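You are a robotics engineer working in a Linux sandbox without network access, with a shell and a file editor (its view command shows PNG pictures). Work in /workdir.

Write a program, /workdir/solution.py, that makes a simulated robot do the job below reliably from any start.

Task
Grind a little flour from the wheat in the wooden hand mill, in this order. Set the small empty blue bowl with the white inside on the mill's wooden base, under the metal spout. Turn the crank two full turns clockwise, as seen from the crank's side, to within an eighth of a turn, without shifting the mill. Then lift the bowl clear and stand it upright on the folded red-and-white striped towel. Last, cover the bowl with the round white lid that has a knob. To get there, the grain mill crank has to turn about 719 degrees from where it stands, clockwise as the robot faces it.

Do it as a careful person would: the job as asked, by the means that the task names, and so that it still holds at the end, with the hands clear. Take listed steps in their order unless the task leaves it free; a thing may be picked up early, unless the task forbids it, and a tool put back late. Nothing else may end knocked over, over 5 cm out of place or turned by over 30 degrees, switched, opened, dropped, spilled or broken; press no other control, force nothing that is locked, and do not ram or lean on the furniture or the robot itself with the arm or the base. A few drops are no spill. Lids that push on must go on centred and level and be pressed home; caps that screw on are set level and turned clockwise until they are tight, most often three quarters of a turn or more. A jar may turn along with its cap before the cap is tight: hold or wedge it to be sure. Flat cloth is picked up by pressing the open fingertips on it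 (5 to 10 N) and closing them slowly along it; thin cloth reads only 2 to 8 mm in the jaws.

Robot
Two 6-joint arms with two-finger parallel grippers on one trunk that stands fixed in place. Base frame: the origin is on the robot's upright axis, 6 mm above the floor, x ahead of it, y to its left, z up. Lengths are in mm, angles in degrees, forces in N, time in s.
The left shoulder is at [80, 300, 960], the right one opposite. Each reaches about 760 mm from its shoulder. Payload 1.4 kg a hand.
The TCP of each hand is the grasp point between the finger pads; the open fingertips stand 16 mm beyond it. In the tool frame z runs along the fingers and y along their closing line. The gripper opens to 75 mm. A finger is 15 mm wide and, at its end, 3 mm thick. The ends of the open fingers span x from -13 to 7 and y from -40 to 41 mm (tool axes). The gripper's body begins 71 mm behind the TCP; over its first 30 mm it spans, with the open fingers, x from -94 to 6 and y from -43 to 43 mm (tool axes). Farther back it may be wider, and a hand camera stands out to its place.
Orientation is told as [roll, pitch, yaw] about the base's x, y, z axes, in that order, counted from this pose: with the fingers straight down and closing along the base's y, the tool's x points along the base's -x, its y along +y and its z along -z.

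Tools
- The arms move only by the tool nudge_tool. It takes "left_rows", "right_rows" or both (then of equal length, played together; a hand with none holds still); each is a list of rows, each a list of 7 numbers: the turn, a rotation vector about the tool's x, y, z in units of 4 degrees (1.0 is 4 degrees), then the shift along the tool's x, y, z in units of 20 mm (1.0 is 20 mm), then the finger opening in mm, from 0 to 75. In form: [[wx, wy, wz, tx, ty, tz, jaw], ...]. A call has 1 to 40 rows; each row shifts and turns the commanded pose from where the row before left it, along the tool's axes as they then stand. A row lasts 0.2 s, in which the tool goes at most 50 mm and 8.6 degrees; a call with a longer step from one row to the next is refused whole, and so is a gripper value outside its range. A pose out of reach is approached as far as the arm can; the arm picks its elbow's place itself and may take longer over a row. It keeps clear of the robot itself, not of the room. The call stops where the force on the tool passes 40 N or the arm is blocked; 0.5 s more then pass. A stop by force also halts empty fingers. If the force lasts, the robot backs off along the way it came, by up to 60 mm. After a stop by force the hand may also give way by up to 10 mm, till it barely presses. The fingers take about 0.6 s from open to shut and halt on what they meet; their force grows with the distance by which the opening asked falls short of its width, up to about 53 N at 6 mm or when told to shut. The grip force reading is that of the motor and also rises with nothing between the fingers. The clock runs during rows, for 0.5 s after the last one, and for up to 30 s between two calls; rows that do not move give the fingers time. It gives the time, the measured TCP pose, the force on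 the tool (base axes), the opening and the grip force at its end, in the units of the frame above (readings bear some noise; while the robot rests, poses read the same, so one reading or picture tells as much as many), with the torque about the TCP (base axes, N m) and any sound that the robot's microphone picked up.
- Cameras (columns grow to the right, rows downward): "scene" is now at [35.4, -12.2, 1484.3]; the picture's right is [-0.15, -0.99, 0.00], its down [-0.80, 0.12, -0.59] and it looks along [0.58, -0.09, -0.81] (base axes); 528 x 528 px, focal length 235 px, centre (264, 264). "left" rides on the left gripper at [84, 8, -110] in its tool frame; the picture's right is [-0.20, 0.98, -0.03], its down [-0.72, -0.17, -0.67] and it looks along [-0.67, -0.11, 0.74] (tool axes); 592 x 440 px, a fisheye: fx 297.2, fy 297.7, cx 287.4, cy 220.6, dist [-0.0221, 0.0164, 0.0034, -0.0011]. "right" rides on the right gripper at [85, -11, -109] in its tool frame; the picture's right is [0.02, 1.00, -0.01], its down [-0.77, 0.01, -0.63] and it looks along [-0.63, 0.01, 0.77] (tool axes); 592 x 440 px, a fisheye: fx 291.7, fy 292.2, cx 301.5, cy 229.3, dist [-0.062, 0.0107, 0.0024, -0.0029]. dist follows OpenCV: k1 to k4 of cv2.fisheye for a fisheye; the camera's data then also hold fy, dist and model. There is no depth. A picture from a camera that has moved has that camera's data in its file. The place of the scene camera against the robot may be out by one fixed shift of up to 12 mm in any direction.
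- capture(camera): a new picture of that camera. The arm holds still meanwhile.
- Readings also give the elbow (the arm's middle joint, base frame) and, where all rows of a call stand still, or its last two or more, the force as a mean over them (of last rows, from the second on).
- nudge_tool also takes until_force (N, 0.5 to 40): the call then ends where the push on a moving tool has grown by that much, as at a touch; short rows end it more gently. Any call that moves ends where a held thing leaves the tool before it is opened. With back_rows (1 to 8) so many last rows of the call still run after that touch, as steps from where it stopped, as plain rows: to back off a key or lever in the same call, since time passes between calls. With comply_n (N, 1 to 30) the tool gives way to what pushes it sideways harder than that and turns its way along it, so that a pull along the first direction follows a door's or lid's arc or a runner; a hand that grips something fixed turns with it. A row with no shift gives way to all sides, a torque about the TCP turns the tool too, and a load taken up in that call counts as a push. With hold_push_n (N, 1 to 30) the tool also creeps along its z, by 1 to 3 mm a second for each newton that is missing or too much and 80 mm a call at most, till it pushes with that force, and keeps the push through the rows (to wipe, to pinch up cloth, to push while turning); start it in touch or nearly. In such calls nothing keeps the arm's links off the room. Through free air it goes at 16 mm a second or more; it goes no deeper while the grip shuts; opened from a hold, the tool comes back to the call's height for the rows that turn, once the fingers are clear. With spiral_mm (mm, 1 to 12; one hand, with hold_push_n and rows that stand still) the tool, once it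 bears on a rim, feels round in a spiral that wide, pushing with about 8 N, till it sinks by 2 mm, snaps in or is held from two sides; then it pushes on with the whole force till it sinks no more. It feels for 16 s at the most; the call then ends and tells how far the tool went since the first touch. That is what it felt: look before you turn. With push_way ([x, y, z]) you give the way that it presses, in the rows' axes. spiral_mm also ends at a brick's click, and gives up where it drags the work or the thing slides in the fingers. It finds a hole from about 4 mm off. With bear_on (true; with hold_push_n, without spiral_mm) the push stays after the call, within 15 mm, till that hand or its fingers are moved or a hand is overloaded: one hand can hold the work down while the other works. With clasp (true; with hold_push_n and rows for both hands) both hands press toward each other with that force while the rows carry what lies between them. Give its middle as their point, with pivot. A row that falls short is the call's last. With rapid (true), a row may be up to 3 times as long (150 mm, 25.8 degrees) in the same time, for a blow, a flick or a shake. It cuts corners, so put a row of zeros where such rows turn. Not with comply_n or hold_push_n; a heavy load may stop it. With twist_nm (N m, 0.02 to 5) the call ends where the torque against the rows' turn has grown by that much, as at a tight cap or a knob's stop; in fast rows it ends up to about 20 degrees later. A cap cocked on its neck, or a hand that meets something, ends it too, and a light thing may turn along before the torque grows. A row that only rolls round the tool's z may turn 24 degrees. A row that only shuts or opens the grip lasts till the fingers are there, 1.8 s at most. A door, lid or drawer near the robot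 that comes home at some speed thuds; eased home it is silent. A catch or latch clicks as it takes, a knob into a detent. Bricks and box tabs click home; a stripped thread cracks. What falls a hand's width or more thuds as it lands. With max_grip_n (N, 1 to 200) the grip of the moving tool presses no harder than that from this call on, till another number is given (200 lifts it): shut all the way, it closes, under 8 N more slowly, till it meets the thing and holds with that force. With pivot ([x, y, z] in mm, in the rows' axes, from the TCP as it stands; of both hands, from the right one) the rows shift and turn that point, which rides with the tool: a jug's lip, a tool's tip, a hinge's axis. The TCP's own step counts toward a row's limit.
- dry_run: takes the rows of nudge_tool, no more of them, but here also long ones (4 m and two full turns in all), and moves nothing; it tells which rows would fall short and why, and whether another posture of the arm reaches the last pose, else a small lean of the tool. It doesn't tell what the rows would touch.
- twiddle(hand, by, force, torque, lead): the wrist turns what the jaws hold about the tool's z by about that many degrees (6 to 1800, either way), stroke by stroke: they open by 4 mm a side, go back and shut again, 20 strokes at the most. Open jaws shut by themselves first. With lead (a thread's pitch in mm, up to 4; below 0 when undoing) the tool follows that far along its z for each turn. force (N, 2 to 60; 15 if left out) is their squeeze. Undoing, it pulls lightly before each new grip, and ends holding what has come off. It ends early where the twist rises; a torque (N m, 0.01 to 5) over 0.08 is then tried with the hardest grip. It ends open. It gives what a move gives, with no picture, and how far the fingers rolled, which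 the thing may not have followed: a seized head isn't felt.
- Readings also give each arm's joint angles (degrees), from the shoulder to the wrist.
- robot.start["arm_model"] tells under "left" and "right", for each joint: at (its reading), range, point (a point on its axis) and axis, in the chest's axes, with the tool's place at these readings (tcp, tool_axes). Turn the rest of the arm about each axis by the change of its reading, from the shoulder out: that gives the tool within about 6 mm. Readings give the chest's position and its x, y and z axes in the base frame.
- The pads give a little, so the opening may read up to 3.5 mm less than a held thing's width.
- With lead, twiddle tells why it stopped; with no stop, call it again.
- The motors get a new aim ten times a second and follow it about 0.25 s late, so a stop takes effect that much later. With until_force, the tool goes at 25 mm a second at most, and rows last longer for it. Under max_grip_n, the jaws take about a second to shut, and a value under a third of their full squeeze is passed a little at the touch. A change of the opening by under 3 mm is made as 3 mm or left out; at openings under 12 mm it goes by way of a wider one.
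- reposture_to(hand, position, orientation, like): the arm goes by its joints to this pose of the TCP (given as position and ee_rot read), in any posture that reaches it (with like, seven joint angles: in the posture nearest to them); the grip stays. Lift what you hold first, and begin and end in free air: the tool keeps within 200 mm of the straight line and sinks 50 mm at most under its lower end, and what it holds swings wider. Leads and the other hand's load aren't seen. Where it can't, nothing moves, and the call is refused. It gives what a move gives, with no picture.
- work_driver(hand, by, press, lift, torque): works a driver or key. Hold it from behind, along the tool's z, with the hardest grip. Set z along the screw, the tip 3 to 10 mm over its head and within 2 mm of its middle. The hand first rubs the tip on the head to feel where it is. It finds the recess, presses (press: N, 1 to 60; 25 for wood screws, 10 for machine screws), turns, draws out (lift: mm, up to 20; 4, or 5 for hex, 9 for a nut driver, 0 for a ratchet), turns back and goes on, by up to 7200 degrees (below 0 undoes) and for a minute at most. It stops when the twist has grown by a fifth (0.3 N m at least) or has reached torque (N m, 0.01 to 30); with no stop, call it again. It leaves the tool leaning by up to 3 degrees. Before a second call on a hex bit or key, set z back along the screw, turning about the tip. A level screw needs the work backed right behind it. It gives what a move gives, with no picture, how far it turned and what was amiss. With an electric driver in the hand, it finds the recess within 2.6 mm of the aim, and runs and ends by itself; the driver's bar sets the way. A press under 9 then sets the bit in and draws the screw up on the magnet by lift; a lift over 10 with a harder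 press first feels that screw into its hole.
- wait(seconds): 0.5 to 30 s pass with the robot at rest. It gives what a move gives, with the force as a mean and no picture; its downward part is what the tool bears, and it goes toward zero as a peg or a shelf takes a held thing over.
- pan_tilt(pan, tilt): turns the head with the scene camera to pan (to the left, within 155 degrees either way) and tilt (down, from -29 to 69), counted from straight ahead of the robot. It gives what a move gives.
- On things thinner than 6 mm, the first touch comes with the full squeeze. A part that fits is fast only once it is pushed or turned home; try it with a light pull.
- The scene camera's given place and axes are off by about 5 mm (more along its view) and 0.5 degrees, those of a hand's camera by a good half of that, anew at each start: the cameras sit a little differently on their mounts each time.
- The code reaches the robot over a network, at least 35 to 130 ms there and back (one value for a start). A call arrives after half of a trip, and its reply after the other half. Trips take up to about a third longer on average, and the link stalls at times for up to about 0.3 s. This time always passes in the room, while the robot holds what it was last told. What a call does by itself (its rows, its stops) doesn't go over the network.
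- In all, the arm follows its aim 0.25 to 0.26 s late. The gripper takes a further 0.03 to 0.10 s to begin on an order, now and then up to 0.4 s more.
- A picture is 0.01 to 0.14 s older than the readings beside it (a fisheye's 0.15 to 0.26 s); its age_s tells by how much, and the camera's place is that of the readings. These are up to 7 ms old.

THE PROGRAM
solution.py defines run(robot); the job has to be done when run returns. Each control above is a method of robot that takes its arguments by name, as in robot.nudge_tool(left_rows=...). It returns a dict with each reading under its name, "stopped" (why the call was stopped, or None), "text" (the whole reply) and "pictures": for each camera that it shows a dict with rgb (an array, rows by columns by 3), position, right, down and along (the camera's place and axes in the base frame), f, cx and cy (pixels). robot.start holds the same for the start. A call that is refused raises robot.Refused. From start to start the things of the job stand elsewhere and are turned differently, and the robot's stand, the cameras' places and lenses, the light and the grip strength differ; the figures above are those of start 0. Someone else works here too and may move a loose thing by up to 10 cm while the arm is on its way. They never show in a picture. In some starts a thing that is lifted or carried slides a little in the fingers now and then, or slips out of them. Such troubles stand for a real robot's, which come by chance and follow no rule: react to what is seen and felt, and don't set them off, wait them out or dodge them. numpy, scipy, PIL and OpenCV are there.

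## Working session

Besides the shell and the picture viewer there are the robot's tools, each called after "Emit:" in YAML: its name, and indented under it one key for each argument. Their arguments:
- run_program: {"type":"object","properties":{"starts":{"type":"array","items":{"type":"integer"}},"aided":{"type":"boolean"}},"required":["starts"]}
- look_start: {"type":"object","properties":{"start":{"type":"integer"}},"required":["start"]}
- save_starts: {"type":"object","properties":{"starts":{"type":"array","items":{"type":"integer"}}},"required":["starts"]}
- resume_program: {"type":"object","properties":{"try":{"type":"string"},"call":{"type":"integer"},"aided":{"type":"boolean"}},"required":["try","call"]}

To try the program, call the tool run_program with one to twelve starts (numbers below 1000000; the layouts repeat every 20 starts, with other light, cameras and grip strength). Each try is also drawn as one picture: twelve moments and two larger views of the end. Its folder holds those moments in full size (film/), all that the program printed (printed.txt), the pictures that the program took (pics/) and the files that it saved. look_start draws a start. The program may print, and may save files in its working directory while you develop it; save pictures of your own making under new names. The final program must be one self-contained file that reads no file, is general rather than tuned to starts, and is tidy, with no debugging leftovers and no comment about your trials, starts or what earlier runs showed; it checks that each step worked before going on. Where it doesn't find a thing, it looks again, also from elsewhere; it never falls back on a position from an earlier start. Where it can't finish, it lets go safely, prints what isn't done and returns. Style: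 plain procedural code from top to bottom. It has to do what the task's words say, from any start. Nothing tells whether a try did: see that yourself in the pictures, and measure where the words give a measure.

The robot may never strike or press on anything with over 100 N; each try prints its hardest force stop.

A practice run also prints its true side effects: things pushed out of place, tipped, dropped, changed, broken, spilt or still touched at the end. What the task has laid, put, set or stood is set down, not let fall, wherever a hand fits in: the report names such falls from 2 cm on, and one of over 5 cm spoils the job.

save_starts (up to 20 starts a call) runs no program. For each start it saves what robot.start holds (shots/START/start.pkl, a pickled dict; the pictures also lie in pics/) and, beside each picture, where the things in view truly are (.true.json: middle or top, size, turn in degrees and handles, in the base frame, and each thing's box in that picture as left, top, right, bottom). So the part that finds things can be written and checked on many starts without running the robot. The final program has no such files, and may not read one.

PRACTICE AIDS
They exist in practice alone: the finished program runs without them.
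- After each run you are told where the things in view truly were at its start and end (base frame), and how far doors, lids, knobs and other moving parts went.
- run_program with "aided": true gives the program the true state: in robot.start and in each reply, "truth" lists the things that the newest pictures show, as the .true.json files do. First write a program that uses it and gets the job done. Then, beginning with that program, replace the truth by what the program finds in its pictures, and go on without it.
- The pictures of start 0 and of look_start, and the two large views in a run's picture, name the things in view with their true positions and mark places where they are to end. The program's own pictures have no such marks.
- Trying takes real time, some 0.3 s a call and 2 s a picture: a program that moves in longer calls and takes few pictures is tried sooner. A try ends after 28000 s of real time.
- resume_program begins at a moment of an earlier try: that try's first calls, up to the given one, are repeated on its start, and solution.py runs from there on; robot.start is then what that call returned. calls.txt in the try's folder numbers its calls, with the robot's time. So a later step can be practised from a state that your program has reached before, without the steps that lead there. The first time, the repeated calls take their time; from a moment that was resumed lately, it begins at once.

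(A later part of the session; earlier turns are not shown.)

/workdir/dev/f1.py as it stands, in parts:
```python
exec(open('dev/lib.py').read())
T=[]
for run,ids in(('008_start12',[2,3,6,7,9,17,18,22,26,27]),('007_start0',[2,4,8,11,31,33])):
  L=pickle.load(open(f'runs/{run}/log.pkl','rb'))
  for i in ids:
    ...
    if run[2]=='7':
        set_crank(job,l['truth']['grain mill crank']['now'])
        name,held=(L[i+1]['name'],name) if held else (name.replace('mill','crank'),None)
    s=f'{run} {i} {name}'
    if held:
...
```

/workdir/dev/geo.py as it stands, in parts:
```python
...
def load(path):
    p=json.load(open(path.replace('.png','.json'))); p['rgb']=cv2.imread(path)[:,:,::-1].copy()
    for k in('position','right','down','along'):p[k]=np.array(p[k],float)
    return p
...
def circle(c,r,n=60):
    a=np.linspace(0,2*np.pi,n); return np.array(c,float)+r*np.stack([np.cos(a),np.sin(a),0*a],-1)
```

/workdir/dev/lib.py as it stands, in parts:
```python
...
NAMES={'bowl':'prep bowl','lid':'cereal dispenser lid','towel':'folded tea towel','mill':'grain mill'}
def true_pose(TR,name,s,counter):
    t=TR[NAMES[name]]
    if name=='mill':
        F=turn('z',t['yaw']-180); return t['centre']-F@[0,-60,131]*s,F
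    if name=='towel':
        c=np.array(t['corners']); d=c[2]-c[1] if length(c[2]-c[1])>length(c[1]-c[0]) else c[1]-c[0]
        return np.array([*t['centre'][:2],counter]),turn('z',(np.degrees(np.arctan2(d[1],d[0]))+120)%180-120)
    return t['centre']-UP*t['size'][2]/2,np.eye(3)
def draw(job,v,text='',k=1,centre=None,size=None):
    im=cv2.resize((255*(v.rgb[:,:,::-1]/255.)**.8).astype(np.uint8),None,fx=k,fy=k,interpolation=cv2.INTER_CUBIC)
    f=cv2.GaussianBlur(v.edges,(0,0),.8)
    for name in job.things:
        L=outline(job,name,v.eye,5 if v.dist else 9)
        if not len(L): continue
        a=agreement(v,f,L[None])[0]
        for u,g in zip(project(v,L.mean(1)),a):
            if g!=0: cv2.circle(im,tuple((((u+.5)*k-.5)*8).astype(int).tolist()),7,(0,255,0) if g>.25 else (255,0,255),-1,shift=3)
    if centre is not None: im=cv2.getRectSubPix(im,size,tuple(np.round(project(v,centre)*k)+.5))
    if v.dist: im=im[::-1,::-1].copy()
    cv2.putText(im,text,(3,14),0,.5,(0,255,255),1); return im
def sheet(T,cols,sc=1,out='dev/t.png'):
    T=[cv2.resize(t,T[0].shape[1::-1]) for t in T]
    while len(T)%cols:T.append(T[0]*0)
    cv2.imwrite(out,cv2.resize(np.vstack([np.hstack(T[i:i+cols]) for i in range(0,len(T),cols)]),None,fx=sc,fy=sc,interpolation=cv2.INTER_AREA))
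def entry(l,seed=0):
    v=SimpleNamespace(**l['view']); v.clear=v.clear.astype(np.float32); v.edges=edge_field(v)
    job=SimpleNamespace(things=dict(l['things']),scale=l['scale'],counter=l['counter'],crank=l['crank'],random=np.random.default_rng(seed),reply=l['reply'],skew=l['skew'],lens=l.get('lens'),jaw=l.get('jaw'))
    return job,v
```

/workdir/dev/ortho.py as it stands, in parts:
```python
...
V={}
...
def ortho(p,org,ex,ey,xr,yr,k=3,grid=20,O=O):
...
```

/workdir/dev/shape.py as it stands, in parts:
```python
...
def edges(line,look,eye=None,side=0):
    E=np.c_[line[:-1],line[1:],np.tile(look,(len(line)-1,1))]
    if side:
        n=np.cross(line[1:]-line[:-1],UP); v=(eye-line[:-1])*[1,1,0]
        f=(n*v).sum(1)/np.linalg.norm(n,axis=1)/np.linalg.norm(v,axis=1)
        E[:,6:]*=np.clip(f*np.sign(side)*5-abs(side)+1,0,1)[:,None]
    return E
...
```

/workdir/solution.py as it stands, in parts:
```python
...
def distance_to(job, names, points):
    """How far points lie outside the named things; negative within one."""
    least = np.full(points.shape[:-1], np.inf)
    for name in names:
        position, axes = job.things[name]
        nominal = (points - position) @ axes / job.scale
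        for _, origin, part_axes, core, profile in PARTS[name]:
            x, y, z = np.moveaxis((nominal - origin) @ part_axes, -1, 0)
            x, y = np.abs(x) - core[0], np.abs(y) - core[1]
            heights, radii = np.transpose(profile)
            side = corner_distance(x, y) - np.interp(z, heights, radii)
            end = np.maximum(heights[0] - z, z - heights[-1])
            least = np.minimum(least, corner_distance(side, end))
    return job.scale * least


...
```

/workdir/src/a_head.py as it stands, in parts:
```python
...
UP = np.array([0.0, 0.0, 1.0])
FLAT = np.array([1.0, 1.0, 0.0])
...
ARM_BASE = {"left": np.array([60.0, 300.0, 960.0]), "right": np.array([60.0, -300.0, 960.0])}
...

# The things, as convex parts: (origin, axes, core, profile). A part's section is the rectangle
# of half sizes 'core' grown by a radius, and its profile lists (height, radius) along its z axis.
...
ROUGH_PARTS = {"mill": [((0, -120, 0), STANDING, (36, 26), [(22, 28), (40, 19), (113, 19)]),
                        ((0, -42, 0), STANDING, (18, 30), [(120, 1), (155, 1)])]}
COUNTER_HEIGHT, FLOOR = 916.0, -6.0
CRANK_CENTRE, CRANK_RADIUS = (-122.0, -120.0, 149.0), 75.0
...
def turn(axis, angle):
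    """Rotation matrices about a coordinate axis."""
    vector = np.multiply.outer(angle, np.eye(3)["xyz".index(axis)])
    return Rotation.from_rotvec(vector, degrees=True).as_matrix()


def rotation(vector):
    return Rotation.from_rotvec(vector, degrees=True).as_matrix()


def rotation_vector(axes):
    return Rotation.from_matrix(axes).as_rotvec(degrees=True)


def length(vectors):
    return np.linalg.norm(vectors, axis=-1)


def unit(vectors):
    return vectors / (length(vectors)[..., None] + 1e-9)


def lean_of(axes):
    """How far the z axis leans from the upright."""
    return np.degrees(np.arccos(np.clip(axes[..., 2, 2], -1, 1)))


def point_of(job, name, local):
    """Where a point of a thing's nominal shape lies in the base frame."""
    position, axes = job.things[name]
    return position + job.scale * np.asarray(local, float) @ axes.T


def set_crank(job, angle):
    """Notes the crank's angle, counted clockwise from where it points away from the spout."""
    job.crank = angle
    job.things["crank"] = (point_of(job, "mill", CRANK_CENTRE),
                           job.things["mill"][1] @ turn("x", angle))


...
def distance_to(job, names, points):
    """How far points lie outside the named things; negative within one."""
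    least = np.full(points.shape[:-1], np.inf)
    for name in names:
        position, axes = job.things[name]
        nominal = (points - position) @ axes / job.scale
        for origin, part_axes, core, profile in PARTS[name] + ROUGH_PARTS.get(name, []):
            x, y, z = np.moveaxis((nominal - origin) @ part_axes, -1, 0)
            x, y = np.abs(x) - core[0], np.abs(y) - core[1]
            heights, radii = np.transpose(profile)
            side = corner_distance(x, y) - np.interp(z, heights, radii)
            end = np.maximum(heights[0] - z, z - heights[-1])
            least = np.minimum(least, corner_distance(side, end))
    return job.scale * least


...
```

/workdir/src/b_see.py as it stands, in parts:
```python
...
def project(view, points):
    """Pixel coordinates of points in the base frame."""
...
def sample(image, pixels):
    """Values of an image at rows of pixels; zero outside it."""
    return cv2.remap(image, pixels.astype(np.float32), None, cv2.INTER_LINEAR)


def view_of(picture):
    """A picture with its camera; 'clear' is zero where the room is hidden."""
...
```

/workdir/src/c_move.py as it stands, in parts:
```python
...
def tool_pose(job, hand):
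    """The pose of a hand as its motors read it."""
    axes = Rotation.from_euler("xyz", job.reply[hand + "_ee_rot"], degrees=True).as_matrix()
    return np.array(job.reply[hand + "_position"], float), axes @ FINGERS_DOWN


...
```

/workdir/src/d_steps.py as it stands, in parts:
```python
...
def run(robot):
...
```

View /workdir/dev/t.png

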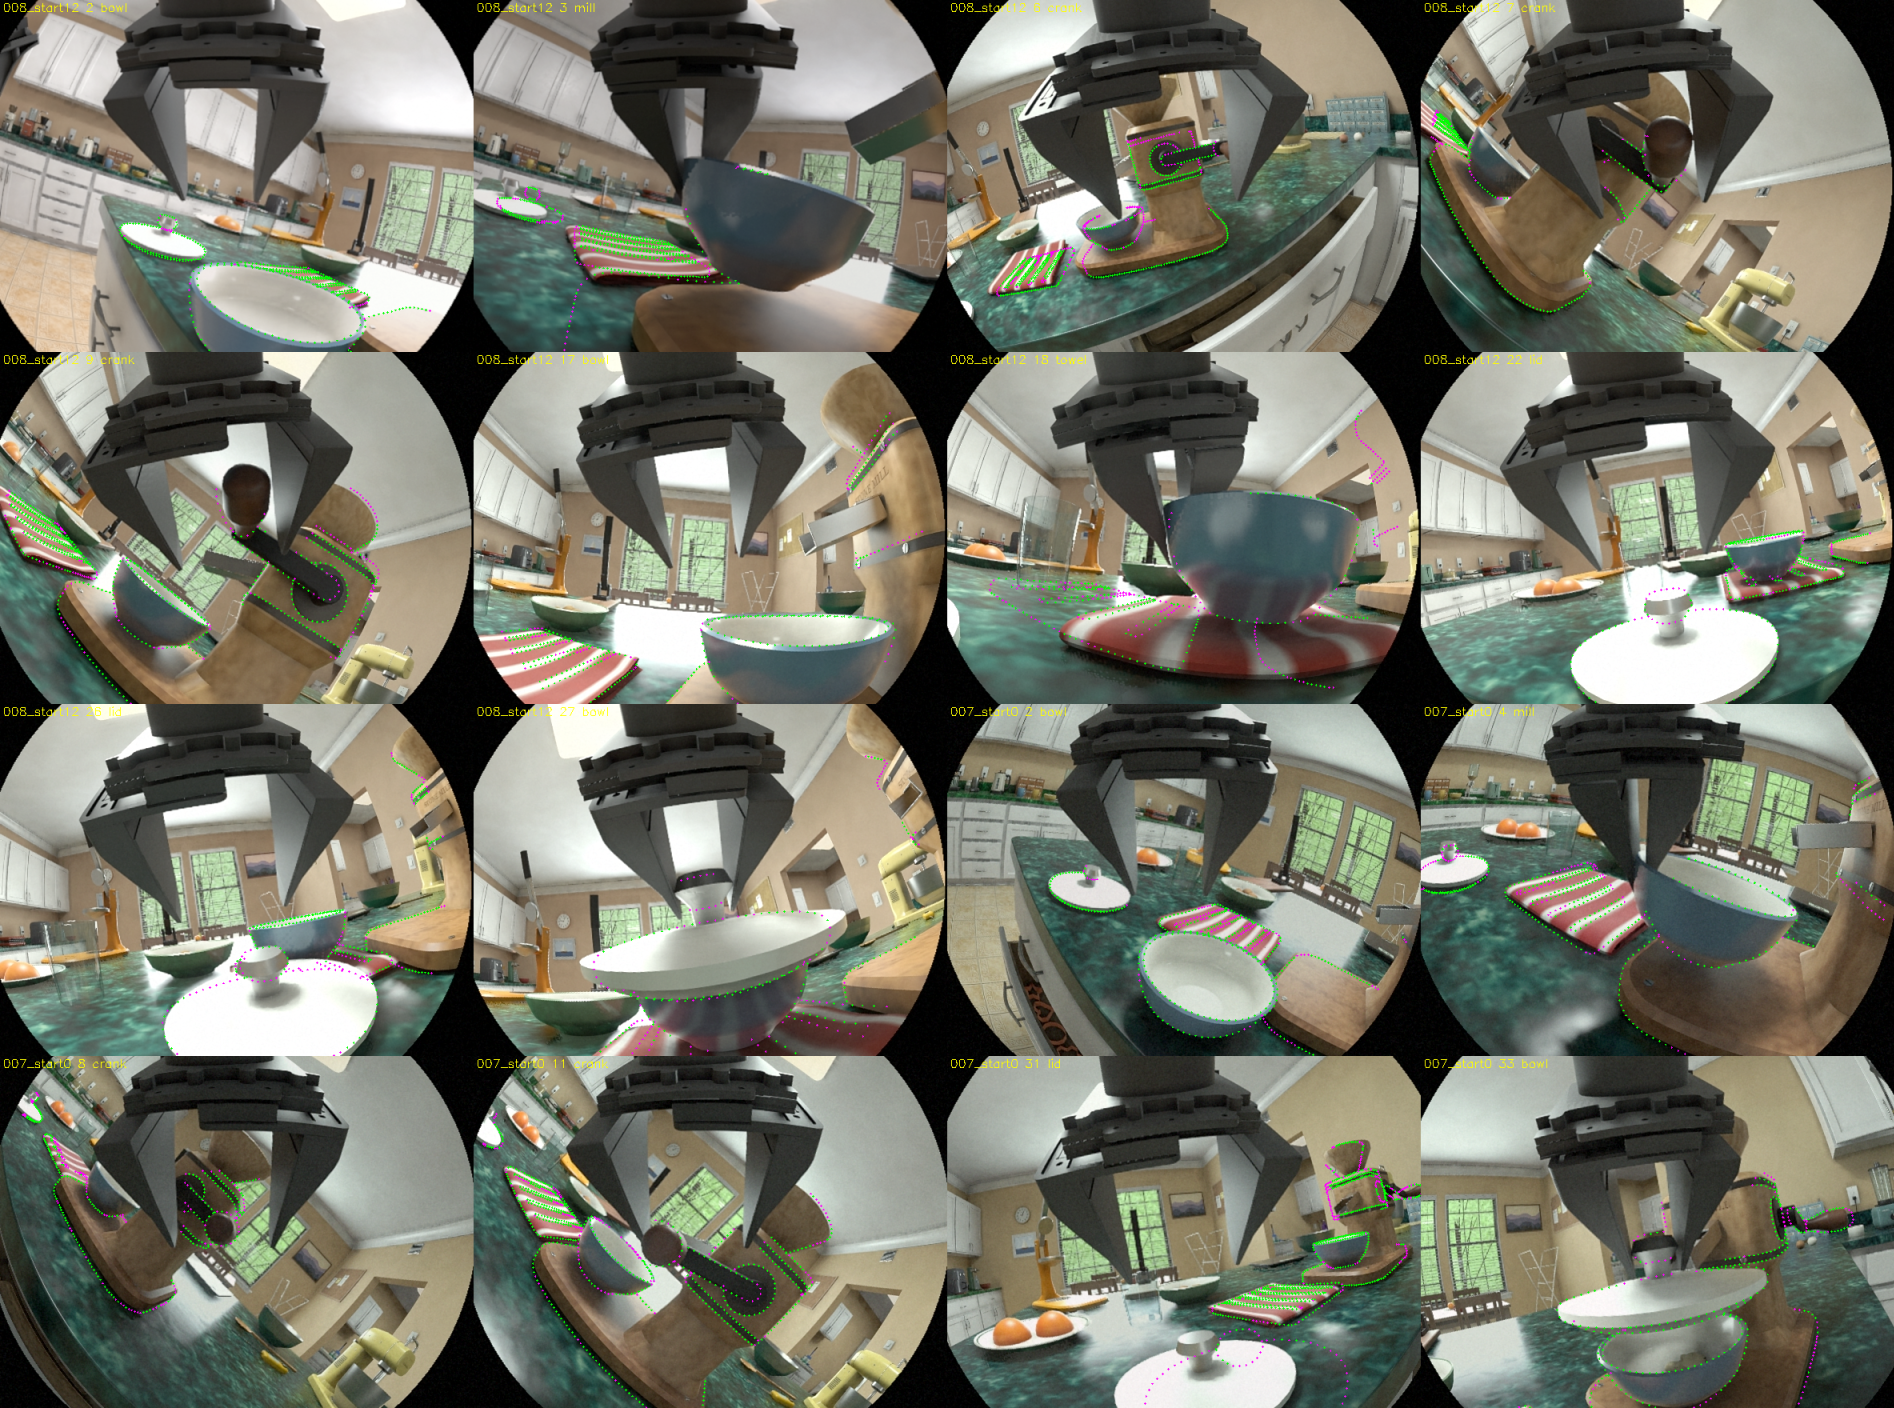

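```bash
cd /workdir && cat > dev/m1.py <<'E'
exec(open('dev/lib.py').read())
import ortho
def ort(v,pose,s,org,ex,ey,xr,yr,k=4,grid=10):
    xs=np.arange(xr[0],xr[1],1/k);ys=np.arange(yr[1],yr[0],-1/k)
    X=np.array(org)+xs[None,:,None]*np.array(ex)+ys[:,None,None]*np.array(ey)
    uv=project(v,pose[0]+s*X@pose[1].T).astype(np.float32)
    im=cv2.remap((255*(v.rgb[:,:,::-1]/255.)**.8).astype(np.uint8),uv,None,cv2.INTER_CUBIC)
    for x in range(-400,400,grid):
        for y in range(-400,400,grid): cv2.circle(im,(int((x-xr[0])*k),int((yr[1]-y)*k)),1,(255,0,255),-1)
        if x%20==0: cv2.putText(im,str(x),(int((x-xr[0])*k)-8,10),0,.4,(0,0,255),1); cv2.putText(im,str(x),(0,int((yr[1]-x)*k)+4),0,.4,(0,0,255),1)
    return im
M=(ortho.O,ortho.F); s=ortho.s0; T=[]
for n in(62,58,108): T.append(ort(view_of(ortho.V[n]),M,s,[-16,0,0],[0,-1,0],[0,0,1],(-30,120),(85,185)))
T.append(ort(view_of(ortho.V[25]),M,s,[0,-14,0],[-1,0,0],[0,0,1],(-75,75),(85,185)))
T.append(ort(view_of(ortho.V[29]),M,s,[0,-14,0],[-1,0,0],[0,0,1],(-75,75),(85,185)))
TW=true_pose(ortho.T,'towel',s,835)
for n in(78,82):T.append(ort(view_of(ortho.V[n]),TW,s,[0,0,13],[0,-1,0],[1,0,0],(-150,150),(-100,100),k=2))
L=pickle.load(open('runs/008_start12/log.pkl','rb'))
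for i in(24,23):
    job,v=entry(L[i]); print(fit(job,v,['lid'],[4,4,4,5,5,0])); P=job.things['lid']; d=unit((P[0]-v.eye)@P[1]*FLAT); print((v.eye-P[0])@P[1]/job.scale)
    T.append(ort(v,P,job.scale,[0,0,0],np.cross(d,UP),UP,(-90,90),(-40,80),k=10/3))
sheet(T,3)
E
python dev/m1.py
```

```text
(np.float64(0.620776209089366), np.float32(495.9375))
[-130.8    4.9   26.2]
(np.float64(0.7179626249036727), np.float32(502.6875))
[-132.6    3.6   15.8]
```

View /workdir/dev/t.png

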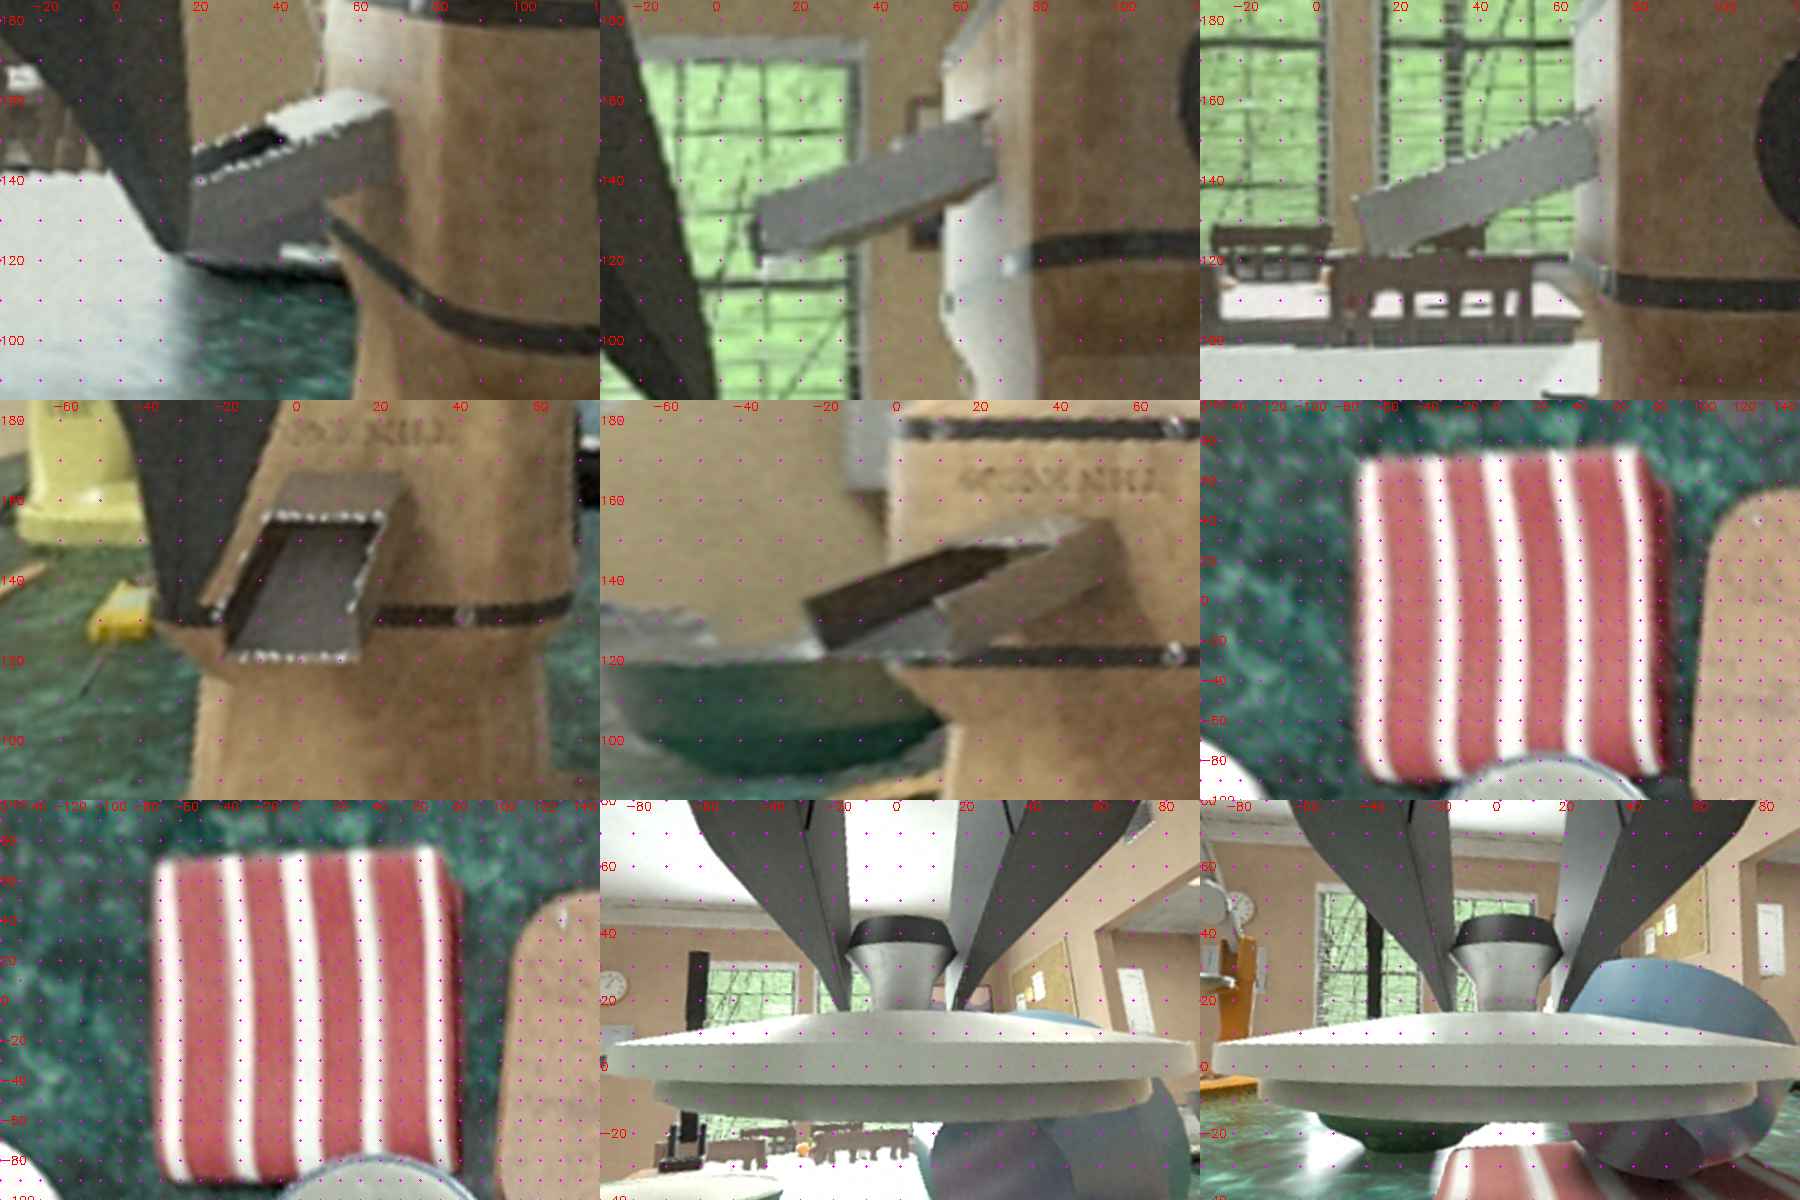

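```bash
cd /workdir && python - <<'E'
s=open('src/a_head.py').read()
a=s.index("# The things, as convex parts"); b=s.index("COUNTER_HEIGHT, FLOOR")
s=s[:a]+'''# How a part stands out from what lies around it, as weights on the change of L, a and b.
WOOD, BLACK, BROWN = (0.01, 0.05, 0.06), (-0.05, 0.0, -0.06), (-0.02, 0.08, 0.0)
RED, BLUE, WHITE, STEEL = (0.0, 0.07, 0.0), (0.0, 0.03, -0.1), (0.06, 0.0, 0.03), (0.0, 0.0, 0.0)

# The things, as convex parts: (colour, origin, axes, core, profile). A part's section is the
# rectangle of half sizes 'core' grown by a radius; its profile lists (height, radius) along its z.
# The mill's frame lies on the counter below the spout, x along the axle and away from the crank.
# The crank's frame lies on the axle, with the handle's middle on its -y axis.
STANDING = np.eye(3)
LYING = Rotation.from_euler("y", -90, degrees=True).as_matrix()
SLOPING = Rotation.from_euler("x", 69, degrees=True).as_matrix()
PARTS = {
    "mill": [(WOOD, (0, -60, 0), STANDING, (42, 82), [(0, 48), (17, 48), (22, 45)]),
             (None, (0, -120, 0), STANDING, (36, 26), [(22, 28), (40, 19), (113, 19)]),
             (BLACK, (0, -120, 0), STANDING, (42.4, 31.2), [(113.3, 19), (120.1, 19)]),
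             (WOOD, (0, -120, 0), STANDING, (42.4, 31.2), [(120.1, 19), (183, 19)]),
             (BLACK, (0, -120, 0), STANDING, (42.4, 31.2), [(183, 19), (189.8, 19)]),
             (WOOD, (0, -120, 0), STANDING, (42.4, 31.2), [(189.8, 19), (198, 19)]),
             (WOOD, (0, -105, 0), STANDING, (0, 0), [(200, 21), (262, 59.2)]),
             (BLACK, (0, -120, 149), LYING, (0, 0), [(61.4, 23.8), (64, 23.8)]),
             (STEEL, (0, -11, 128), SLOPING, (16.5, 7), [(0, 0.5), (66, 0.5)])],
    "crank": [(BROWN, (0, -75, 0), LYING, (0, 0), [(-37, 7), (-14, 13), (4, 14.5), (18, 13), (28, 7)]),
              (BLACK, (0, -37.5, 0), LYING, (0, 37.5), [(-47, 8), (-39, 8)])],
    "towel": [(RED, (0, 0, 0), STANDING, (75, 66), [(3, 6), (9, 6), (14, 2)])],
    "bowl": [(BLUE, (0, 0, 0), STANDING, (0, 0),
              [(0, 31), (10, 40), (20, 48), (30, 53), (40, 56), (49.5, 57.6)]),
             (WHITE, (0, 0, 0), STANDING, (0, 0), [(49.5, 54.2)])],
    "lid": [(WHITE, (0, 0, 0), STANDING, (0, 0), [(5.5, 67), (11, 67), (17, 20)]),
            (STEEL, (0, 0, 0), STANDING, (0, 0), [(0, 61), (5.5, 61)]),
            (STEEL, (0, 0, 0), STANDING, (0, 0), [(24, 9.5), (33, 15.5), (44, 11.5)])],
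}
'''+s[b:]
s=s.replace("for origin, part_axes, core, profile in PARTS[name] + ROUGH_PARTS.get(name, []):","for _, origin, part_axes, core, profile in PARTS[name]:")
open('src/a_head.py','w').write(s)
E
cat > src/b2_find.py <<'E'
# ---------------------------------------------------------------- finding things

def outline(job, name, eye, spacing=6):
    """Short lines (line, end, xyz) that run round a thing's parts where the eye can see their
    outlines, and for each the colour of its part."""
    around = turn("z", np.arange(5, 360, 10))[:, :, 0]
    lines, colours = [], []
    for colour, origin, axes, core, profile in PARTS[name]:
        if colour is None:
            continue
        rings = [around * radius + np.sign(around) * [*core, 0] + height * UP
                 for height, radius in profile]
        points = point_of(job, name, origin + np.vstack(rings) @ axes.T) - eye
        sight = points.mean(axis=0)
        right = np.cross(sight, UP)
        plane = points @ np.transpose([right, np.cross(unit(sight), right)]) / (points @ sight)[:, None]
        hull = cv2.convexHull(plane.astype(np.float32), returnPoints=False)
        corners = points[np.append(hull, hull[0])]
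        way = length(sight) * np.append(0, length(np.diff(unit(corners), axis=0)).cumsum())
        steps = np.linspace(0, way[-1], int(way[-1] / spacing) + 6)
        loop = eye + np.column_stack([np.interp(steps, way, column) for column in corners.T])
        lines += zip(loop[:-1], loop[1:])
        colours += [colour] * (len(loop) - 1)
    lines = np.array(lines)
    between = lines[:, 0] + np.linspace(0.05, 1, 50)[:, None, None] ** 2 * (eye - lines[:, 0])
    in_sight = distance_to(job, job.things, between).min(axis=0) > -0.7
    return lines[in_sight], np.array(colours)[in_sight]


def edge_field(view):
    """For each pixel, an edge's strength against its surroundings and its doubled direction."""
    view.lab = cv2.cvtColor(view.rgb.astype(np.float32) / 255, cv2.COLOR_RGB2Lab)
    colours = blurred(view.lab * np.float32([1, K.chroma, K.chroma]), K.pre)
    across, down = (cv2.Scharr(colours, -1, *order, scale=1 / 32) for order in ((1, 0), (0, 1)))
    doubled = ((down - 1j * across) ** 2).sum(axis=2)
    strength = np.sqrt(np.abs(doubled)) + 1e-3
    field = view.clear * doubled / strength / (K.own * strength + (1-K.own) * blurred(strength, 3) + K.c)
    return np.dstack([field.real, field.imag]).astype(np.float32)


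def blurred(image, width):
    return cv2.GaussianBlur(image, (0, 0), width)


def focus(view, blur):
    """Sets how many pixels a line may lie off an edge and still agree with it."""
    view.blur = float(blur)
    view.soft_edges = (blurred(view.edges, blur) - K.dog * blurred(view.edges, 2 * blur + 4)) * (1 + K.gain * view.blur)
    view.soft_colours = np.dstack([blurred(view.lab, blur), view.clear])


def agreement(view, lines, colours):
    """How well each of the lines (trial, line, end, xyz) lies on an edge of its colour."""
    ends = project(view, lines.astype(np.float32))
    middle = (ends[:, :, 0] + ends[:, :, 1]) / 2
    along = unit(ends[:, :, 1] - ends[:, :, 0])
    x, y = along[..., 0], along[..., 1]
    edge = sample(view.soft_edges, middle)
    inward = (K.off * view.blur + 0.5) * np.stack([-y, x], axis=-1)
    inside, outside = (sample(view.soft_colours, middle + way) for way in (inward, -inward))
    contrast = np.einsum("tlc,lc->tl", (inside - outside)[..., :3], colours)
    return (K.we * (edge[..., 0] * (x * x - y * y) + edge[..., 1] * 2 * x * y)
            + inside[..., 3] * outside[..., 3] * contrast / np.hypot(K.sat, contrast))


def fit(job, view, names, spread):
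    """Moves the named things together to where their outlines lie on the picture's edges.

    The spread tells how far they may be off: along the base's axes, and about the first one's.
    Gives the mean agreement of the outlines that are in the picture, and the length of those.
    """
    spread = np.array(spread, float)
    moved, scatter = np.zeros(6), np.eye(6)
    coarse = K.coarse * max(spread[0], 6) * view.focal[0] / length(job.things[names[0]][0] - view.eye)
    counts = (K.first, *K.counts)
    for blur in np.geomspace(max(coarse, 1.2), K.fine, K.levels):
        pivot, axes = job.things[names[0]]
        lines, colours = (np.concatenate(part) for part in zip(*[outline(job, name, view.eye) for name in names]))
        shown = sample(view.clear, project(view, lines)).mean(axis=1).sum() if len(lines) else 0
        if shown < 5:
            return 0.0, 0.0
        focus(view, blur)
        best = np.zeros(6)
        for count in counts:
            steps = job.random.multivariate_normal(np.zeros(6), scatter, count) * (spread > 0)
            steps[0] = 0
            trials = (best + steps) * spread
            turned = (lines - pivot).reshape(-1, 3) @ rotation(-trials[:, 3:] @ axes.T)
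            placed = (turned + pivot + trials[:, None, :3]).reshape(count, -1, 2, 3)
            score = agreement(view, placed, colours).sum(axis=1)
            merit = score - K.prior * ((moved + best + steps) ** 2).sum(axis=1)
            elite = steps[np.argsort(-merit)[:K.elite]]
            weights = np.log(K.elite + 1) - np.log(np.arange(1, K.elite + 1))
            weights /= weights.sum()
            best += elite[0]
            if count == K.first: scatter = K.after ** 2 * np.eye(6)
            else: scatter = K.keep * scatter + (1 - K.keep) * (elite.T * weights) @ elite
        counts = K.counts
        moved += best
        change = rotation(axes @ (best * spread)[3:])
        for name in names:
            position, axes = job.things[name]
            job.things[name] = pivot + change @ (position - pivot) + (best * spread)[:3], change @ axes
    return score.max() / shown, 6 * shown


K = SimpleNamespace(chroma=1.5, pre=0.7, own=0.3, c=1.5, coarse=0.25, fine=0.9, levels=5, counts=(80, 80, 80), first=1500, prior=1.0, elite=14, keep=0.2, after=0.4, dog=1.0, gain=0.4, off=1.2, we=0.7, sat=1.5)
E
python - <<'E'
s=open('/workdir/dev/lib.py').read()
s=s.replace("f=cv2.GaussianBlur(v.edges,(0,0),.8)","focus(v,.9)").replace("L=outline(job,name,v.eye,5 if v.dist else 9)","L,C=outline(job,name,v.eye,5 if v.dist else 9)").replace("agreement(v,f,L[None])[0]","agreement(v,L[None],C)[0]").replace("7,(0,255,0) if g>.25","11 if v.dist else 7,(0,255,0) if g>.25")
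open('/workdir/dev/lib.py','w').write(s)
E
cat > dev/f2.py <<'E'
exec(open('dev/lib.py').read())
for a in sys.argv[1:]: exec('K.'+a)
T=[];D=[]
for run,ids in(('008_start12',[2,3,4,6,7,8,9,10,11,12,13,14,15,17,18,19,20,22,29]),('007_start0',[2,4,6,8,9,10,11,12,13,17,19,31,33,39])):
  L=pickle.load(open(f'runs/{run}/log.pkl','rb'))
  for i in ids:
    l=L[i]; R=[]; Q=[]; H=[]
    for seed in range(4):
        job,v=entry(l,seed); t=time.time(); name,held=l['name'],l['held']
        if run[2]=='7':
            name,held=(L[i+1]['name'],name) if held else (name.replace('mill','crank'),None)
        for n in NAMES:
            if n!=held: job.things[n]=true_pose(l['truth'],n,job.scale,job.counter)
        set_crank(job,l['truth']['grain mill crank']['now'])
        if held:
            p=job.things[held]; q=fit(job,v,[held],[4,4,4,5,5,0]); H.append([q[0]*10,*job.things[held][0]-p[0],lean_of(job.things[held][1])])
        p=job.things[name]; e=job.random.normal(0,9,3)*(seed>0)
        for n in job.things:
            if n!=held: job.things[n]=job.things[n][0]+e,job.things[n][1]
        q=fit(job,v,['mill','crank'] if name in('mill','crank') else [name],[18,18,14,0,0,0]); R.append(job.things[name][0]-p[0]); Q.append(q[0]*10)
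        if seed==0: T.append(draw(job,v,f'{run} {i} {name}'))
    R=np.array(R); m=R[np.argmax(Q)]; hand=min(ARM_BASE,key=lambda h:abs(length(l['reply'][h+'_position']-v.eye)-139))
    print(run,i,name,hand,m,'dev',length(R-m).round(),'q',np.round(Q,1),int(q[1]),np.mean(H,0) if H else '',np.std(H,0).max().round(1) if H else '',rotation_vector(l['skew'][hand]))
    D.append((run,hand,i,m,l['skew'][hand],l['reply']))
pickle.dump(D,open('dev/err.pkl','wb'))
E
python dev/f2.py
```

```text
008_start12 2 bowl right [ 4.9 -3.3 -1.9] dev [0. 0. 0. 0.] q [9. 9. 9. 9.] 522   [ 3.2 -0.2 -0.9]
008_start12 3 mill right [13.7 -0.7 -1.1] dev [19.  0.  0. 40.] q [2.6 4.  3.9 1.3] 353 [ 5.7  0.3  4.6 -1.1  6.8] 0.2 [-5.7 -2.  -5.7]
008_start12 4 bowl right [ 9.2 -2.9 -4.4] dev [ 1.  1.  0. 69.] q [7.9 7.8 8.  3.1] 528   [-0.6 -0.7 -2.3]
008_start12 6 crank left [ 21.2 -16.   27.7] dev [1. 0. 0. 0.] q [5.8 5.9 5.7 5.9] 1317   [-4.2 -4.1  5.7]
008_start12 7 crank left [-7.4 -0.1 22.1] dev [ 0.  0.  0. 71.] q [8.  8.  7.9 3.7] 1069   [-2.2  0.7  4.9]
008_start12 8 crank left [-11.7   1.1   6.7] dev [ 7.  0.  7. 39.] q [2.2 2.3 2.2 1.7] 923   [-1.9  1.1  4.6]
008_start12 9 crank left [-8.1  2.7 18.6] dev [0. 0. 0. 0.] q [6.9 7.  6.9 6.8] 1562   [-4.   0.1  3.4]
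008_start12 10 crank left [-13.8   5.8  18.1] dev [0. 0. 0. 0.] q [6.9 6.8 6.9 6.7] 1469   [-4.7  0.6  3.9]
008_start12 11 crank left [-8.5  3.1 23.4] dev [0. 0. 0. 0.] q [8.1 8.1 8.  7.9] 798   [-2.7  0.9  4.8]
008_start12 12 crank left [-0.9 -3.   4.3] dev [5. 0. 6. 6.] q [2.  2.1 2.  1.9] 760   [-2.9  0.8  4.4]
008_start12 13 crank left [-6.6  5.5 16.9] dev [1. 0. 0. 0.] q [5.3 5.3 5.3 5.3] 1552   [-6.6 -1.   2.2]
008_start12 14 crank left [-15.6   0.1  25.9] dev [0. 0. 0. 0.] q [5.  5.  5.  4.9] 1412   [ 5.8 -0.1  4.4]
008_start12 15 crank left [-1.1 -8.  10.5] dev [0. 0. 0. 0.] q [8.7 8.6 8.8 8.6] 1362   [-2.   1.8  4.4]
008_start12 17 bowl left [-11.7  -4.7  15.1] dev [0. 0. 0. 0.] q [7.2 7.2 7.  7.2] 474   [-2.2  1.3  3.8]
008_start12 18 towel left [22.1 -3.9 -0.6] dev [2. 2. 0. 3.] q [3.1 2.8 3.1 2.8] 426 [ 4.9 -2.2  1.2  0.7  6.9] 2.9 [ 1.7  1.8 -2.5]
008_start12 19 towel left [6.3 9.5 9.4] dev [ 0. 15.  9. 30.] q [4.1 3.  3.1 2.9] 408 [ 5.6 -1.7  1.5  1.1 10.5] 0.2 [0.2 1.6 6.7]
008_start12 20 bowl left [-17.9   3.6  17.5] dev [0. 0. 1. 0.] q [5.2 5.2 5.1 5.2] 440   [-1.7  2.2  2.5]
008_start12 22 lid left [ 0.7 -3.1 11.2] dev [0. 0. 0. 0.] q [5.6 5.6 5.7 5.6] 428   [-1.7  2.7  2. ]
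008_start12 29 lid left [-2.3  4.3 22.1] dev [0. 0. 0. 0.] q [5.9 5.9 5.9 5.9] 600   [-5.   4.2  0.7]
007_start0 2 bowl right [-2.  -1.6  2.1] dev [0. 0. 0. 0.] q [10. 10. 10. 10.] 606   [ 2.1 -0.1 -2.1]
007_start0 4 mill right [ 4.2  0.6 -1.3] dev [1. 0. 1. 0.] q [3. 3. 3. 3.] 589 [4.9 2.  1.3 3.6 4.7] 3.0 [-1.   3.4 -2.7]
007_start0 6 bowl right [-2.2 -5.   1.5] dev [0. 0. 0. 0.] q [7.2 7.2 7.2 7.2] 594   [ 3.8 -0.   1.6]
007_start0 8 crank right [5.1 3.6 1.3] dev [0. 0. 0. 0.] q [5.8 5.8 5.8 5.8] 1094   [ 1.9  0.3 -1.1]
007_start0 9 crank right [ 3.8  0.6 -0.1] dev [0. 0. 0. 0.] q [5.8 5.8 5.8 5.6] 851   [ 1.1  0.1 -1.7]
007_start0 10 crank right [6.6 2.4 0.3] dev [0. 0. 0. 0.] q [5.3 5.3 5.3 5.2] 571   [ 2.   0.  -1.3]
007_start0 11 crank right [ 4.2  2.  -2.7] dev [0. 0. 0. 0.] q [6.3 6.3 6.3 6.2] 1595   [ 1.3 -0.6 -1.6]
007_start0 12 crank right [ 0.4  3.1 -2.2] dev [0. 0. 0. 0.] q [6.6 6.6 6.5 6.4] 1701   [ 1.  -0.  -1.8]
007_start0 13 crank right [1.7 5.1 0.5] dev [0. 0. 0. 0.] q [5.1 5.2 5.1 4.9] 786   [ 0.8  0.1 -1.6]
007_start0 17 crank right [-10.8   1.5   8.5] dev [1. 0. 3. 3.] q [4.1 4.3 3.9 3.9] 1623   [-1.1 -0.1 -1.2]
007_start0 19 bowl right [-3.7 -7.   1.1] dev [0. 0. 0. 0.] q [7.6 7.6 7.7 7.6] 594   [4.7 0.7 1.9]
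007_start0 31 lid left [ 5.5 -3.   1.7] dev [0. 0. 0. 0.] q [10.8 10.8 10.8 10.8] 286   [ 4.9 -0.8  3.6]
007_start0 33 bowl left [ 1.8 -4.4  4.1] dev [0. 0. 0. 0.] q [6.5 6.5 6.5 6.5] 396 [ 7.9  0.7 -1.   0.2  2.3] 0.1 [-0.2 -0.1 -0.8]
007_start0 39 lid left [ 2.6 -1.8  5.3] dev [0. 0. 0. 0.] q [10. 10. 10. 10.] 270   [ 0.3 -0.1 -0.7]
```

```bash
cd /workdir && cat > dev/f3.py <<'E'
exec(open('dev/lib.py').read())
K.counts=(120,)*4; K.first=2000
T=[];D=pickle.load(open('dev/err.pkl','rb')); Ls={}
for run,hand,i,m,sk,rep in D:
    L=Ls.setdefault(run,None) or pickle.load(open(f'runs/{run}/log.pkl','rb')); Ls[run]=L
    l=L[i]; R=[]
    for seed in range(3):
        job,v=entry(l,seed); held=l['held']
        if run[2]=='7': held=l['name'] if held else None
        for n in NAMES:
            if n!=held: job.things[n]=true_pose(l['truth'],n,job.scale,job.counter)
        set_crank(job,l['truth']['grain mill crank']['now'])
        p=job.things['mill']; names=['mill']+[n for n in job.things if n not in(held,'mill')]
        for n in names: job.things[n]=job.things[n][0]+m,job.things[n][1]
        tcp=np.array(rep[hand+'_position']); PARTS['x']=[(STEEL,(0,0,0),STANDING,(0,0),[(0,.1),(.1,.1)])]; job.things['x']=tcp,np.eye(3)
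        q=fit(job,v,['x']+names,[10,10,10,*[1.5+seed]*3]); ch=job.things['mill'][1]@p[1].T
        true_tcp=p[0]+ch.T@(tcp-job.things['mill'][0]); ax=tool_pose(job,hand)[1]
        R.append((q[0],tcp-true_tcp,rotation_vector(ax.T@ch.T@ax@sk),rotation_vector(ch),draw(job,v,f'{run} {i}')))
    q,d,s,c,im=max(R,key=lambda r:r[0])
    print(run[:3],i,hand,f'{q:.2f}','pos',d,'skew',s,'manh',rotation_vector(sk),'resid',c,np.round(rep[hand+'_joint angles']).astype(int)[[0,1,3,4,5,6]])
    if length(c)>2.5: T.append(im)
sheet(T[:12],4,.75)
E
python dev/f3.py
```

```text
008 2 right 0.73 pos [ 5.4 -3.5 -1.2] skew [ 3.2 -0.5 -1.6] manh [ 3.2 -0.2 -0.9] resid [ 0.2  0.5 -0.4] [ 46  29  72  22  95 -12]
008 3 right 0.50 pos [ 9.2 -5.  -0.5] skew [ 3.2 -2.2 -2. ] manh [-5.7 -2.  -5.7] resid [-0.1  2.4  9.4] [ 30  44  51  25  91 -10]
008 4 right 0.69 pos [ 7.2 -5.3 -2.3] skew [ 2.7 -1.  -1.3] manh [-0.6 -0.7 -2.3] resid [-0.1  1.2  3.2] [ 28  39  46  31  92 -12]
008 6 left 0.82 pos [ 2.9 -9.   8.8] skew [-2.5  2.5  4.8] manh [-4.2 -4.1  5.7] resid [-1.1 -6.8  0.2] [ 54  41  22  80 108  24]
008 7 left 0.66 pos [-6.7  0.7 22.1] skew [-2.5  0.5  5.2] manh [-2.2  0.7  4.9] resid [-0.4  0.2 -0.3] [ 52  30  82 -13 101  54]
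008 8 left 0.44 pos [-29.3   3.6  14. ] skew [ 3.4 -2.3  8.9] manh [-1.9  1.1  4.6] resid [0.2 7.4 1.9] [ 45  29 104 -33  99  51]
008 9 left 0.64 pos [-12.    1.8  16.3] skew [-3.7  1.9  4.5] manh [-4.   0.1  3.4] resid [-1.2 -0.3  1.8] [ 35  19  99 -20  91  50]
008 10 left 0.71 pos [-14.3   4.2  18.7] skew [-3.   1.6  4.2] manh [-4.7  0.6  3.9] resid [0.5 0.6 1.9] [42 22 81 -6 94 54]
008 11 left 0.59 pos [-6.3  2.7 27.1] skew [-0.9 -0.7  5.8] manh [-2.7  0.9  4.8] resid [ 0.7  2.4 -0.1] [ 53  30  84 -18 104  57]
008 12 left 0.33 pos [ 1.6 -3.2 12.1] skew [-1.9 -4.8  8. ] manh [-2.9  0.8  4.4] resid [-0.8  6.1 -2.8] [ 45  29 104 -34  99  52]
008 13 left 0.63 pos [-7.8  2.6 17. ] skew [-4.8  0.6  4.2] manh [-6.6 -1.   2.2] resid [-1.1  1.2  2.6] [ 35  20 100 -22  88  51]
008 14 left 0.74 pos [-14.4   4.8  18.6] skew [-2.9  1.7  3.9] manh [ 5.8 -0.1  4.4] resid [-5.1 -6.  -4. ] [41 22 83 -9 90 54]
008 15 left 0.81 pos [-2.4 -6.2  8.5] skew [-2.7  2.5  5. ] manh [-2.   1.8  4.4] resid [-1.1 -0.2 -0. ] [ 55  40  26  78 109  24]
008 17 left 0.69 pos [-7.2 -5.9 11.7] skew [-3.2  2.9  4.9] manh [-2.2  1.3  3.8] resid [-1.7 -1.3 -0.1] [ 29  44  47  20 100  23]
008 18 left 0.36 pos [27.6 -0.2 -0.5] skew [6.2 0.3 2.8] manh [ 1.7  1.8 -2.5] resid [-2.3  3.6  5.6] [ 7 41 67  7 85 16]
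008 19 left 0.84 pos [ 4.8  6.  10.2] skew [-4.8  2.4  3.6] manh [0.2 1.6 6.7] resid [ 0.5 -1.6 -5.6] [ 8 40 67  7 88 10]
008 20 left 0.81 pos [-10.9   0.4  14.5] skew [-5.1  4.2  2.3] manh [-1.7  2.2  2.5] resid [-1.4 -2.7 -2.6] [ 6 42 54 14 82 16]
008 22 left 0.68 pos [-4.5 -2.5 10.3] skew [-0.6  3.7  2.8] manh [-1.7  2.7  2. ] resid [-0.1 -1.   1.4] [ -3  10 100  11  87   1]
008 29 left 0.67 pos [-3.2  2.2 22.1] skew [0.4 4.1 3. ] manh [-5.   4.2  0.7] resid [-0.5  0.4  5.8] [18 58 25 21 87  3]
007 2 right 0.72 pos [-2.5 -1.8  1.9] skew [ 2.3  0.4 -1.5] manh [ 2.1 -0.1 -2.1] resid [ 0.  -0.4  0.7] [ 43  18  98  26 102  -6]
007 4 right 0.69 pos [-0.5 -3.5  2.5] skew [ 1.9  0.2 -1.9] manh [-1.   3.4 -2.7] resid [0.2 4.  1.8] [28 34 83 28 99 -3]
007 6 right 0.71 pos [-0.1 -4.3  2.4] skew [ 2.2  0.2 -1.6] manh [ 3.8 -0.   1.6] resid [ 1.2 -0.6 -3.3] [ 25  31  79  30 100  -6]
007 8 right 0.61 pos [5.8 1.3 0.4] skew [ 2.3  1.5 -0.6] manh [ 1.9  0.3 -1.1] resid [-0.1 -0.4  1.2] [ 13 -21 151 -11 122 -33]
007 9 right 0.57 pos [ 5.1 -0.2  0.6] skew [ 1.3  1.1 -0.8] manh [ 1.1  0.1 -1.7] resid [-0.6 -0.2  1.1] [ 11  -7 143 -20 122 -33]
007 10 right 0.54 pos [13.1  4.4 -1.1] skew [ 0.7 -1.1 -1. ] manh [ 2.   0.  -1.3] resid [-0.9  0.1 -1.5] [ 24  11 143 -33 134 -24]
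007 11 right 0.69 pos [-0.9  1.6 -2.3] skew [ 2.3 -0.1 -1. ] manh [ 1.3 -0.6 -1.6] resid [-0.   0.5  1.1] [ 34   6 126  -4 141 -16]
007 12 right 0.72 pos [ 0.2  1.8 -3.4] skew [ 1.3  1.6 -1.1] manh [ 1.  -0.  -1.8] resid [-0.5 -0.8  1.6] [ 23  -9 124   6 130 -26]
007 13 right 0.55 pos [ 5.7  0.5 -0.4] skew [ 1.8  2.2 -0.6] manh [ 0.8  0.1 -1.6] resid [-0.3 -0.6  2.4] [ 10  -8 142 -18 119 -33]
007 17 right 0.64 pos [-4.2 -3.6  4.2] skew [ 1.8 -0.8 -0.4] manh [-1.1 -0.1 -1.2] resid [ 0.9 -2.   2.2] [-31  -8 145 -14  36  32]
007 19 right 0.77 pos [-0.  -4.2  1.9] skew [ 2.4  0.4 -1.6] manh [4.7 0.7 1.9] resid [ 0.8 -0.4 -4.2] [ 27  26  84  29  97 -10]
007 31 left 0.76 pos [ 4.2 -2.2  1.5] skew [ 0.9 -0.5  0. ] manh [ 4.9 -0.8  3.6] resid [ 0.3 -0.5 -5.4] [ 18   6 124  -3  91   1]
007 33 left 0.63 pos [ 0.3 -4.2  4.2] skew [ 0.5  1.6 -0.9] manh [-0.2 -0.1 -0.8] resid [-0.8 -1.6  0.5] [40 67 17 45 85 -5]
007 39 left 0.63 pos [ 2.  -0.8  4.7] skew [ 0.6  0.9 -0.4] manh [ 0.3 -0.1 -0.7] resid [-0.8 -0.6  0.4] [40 65 16 42 83 -5]
```

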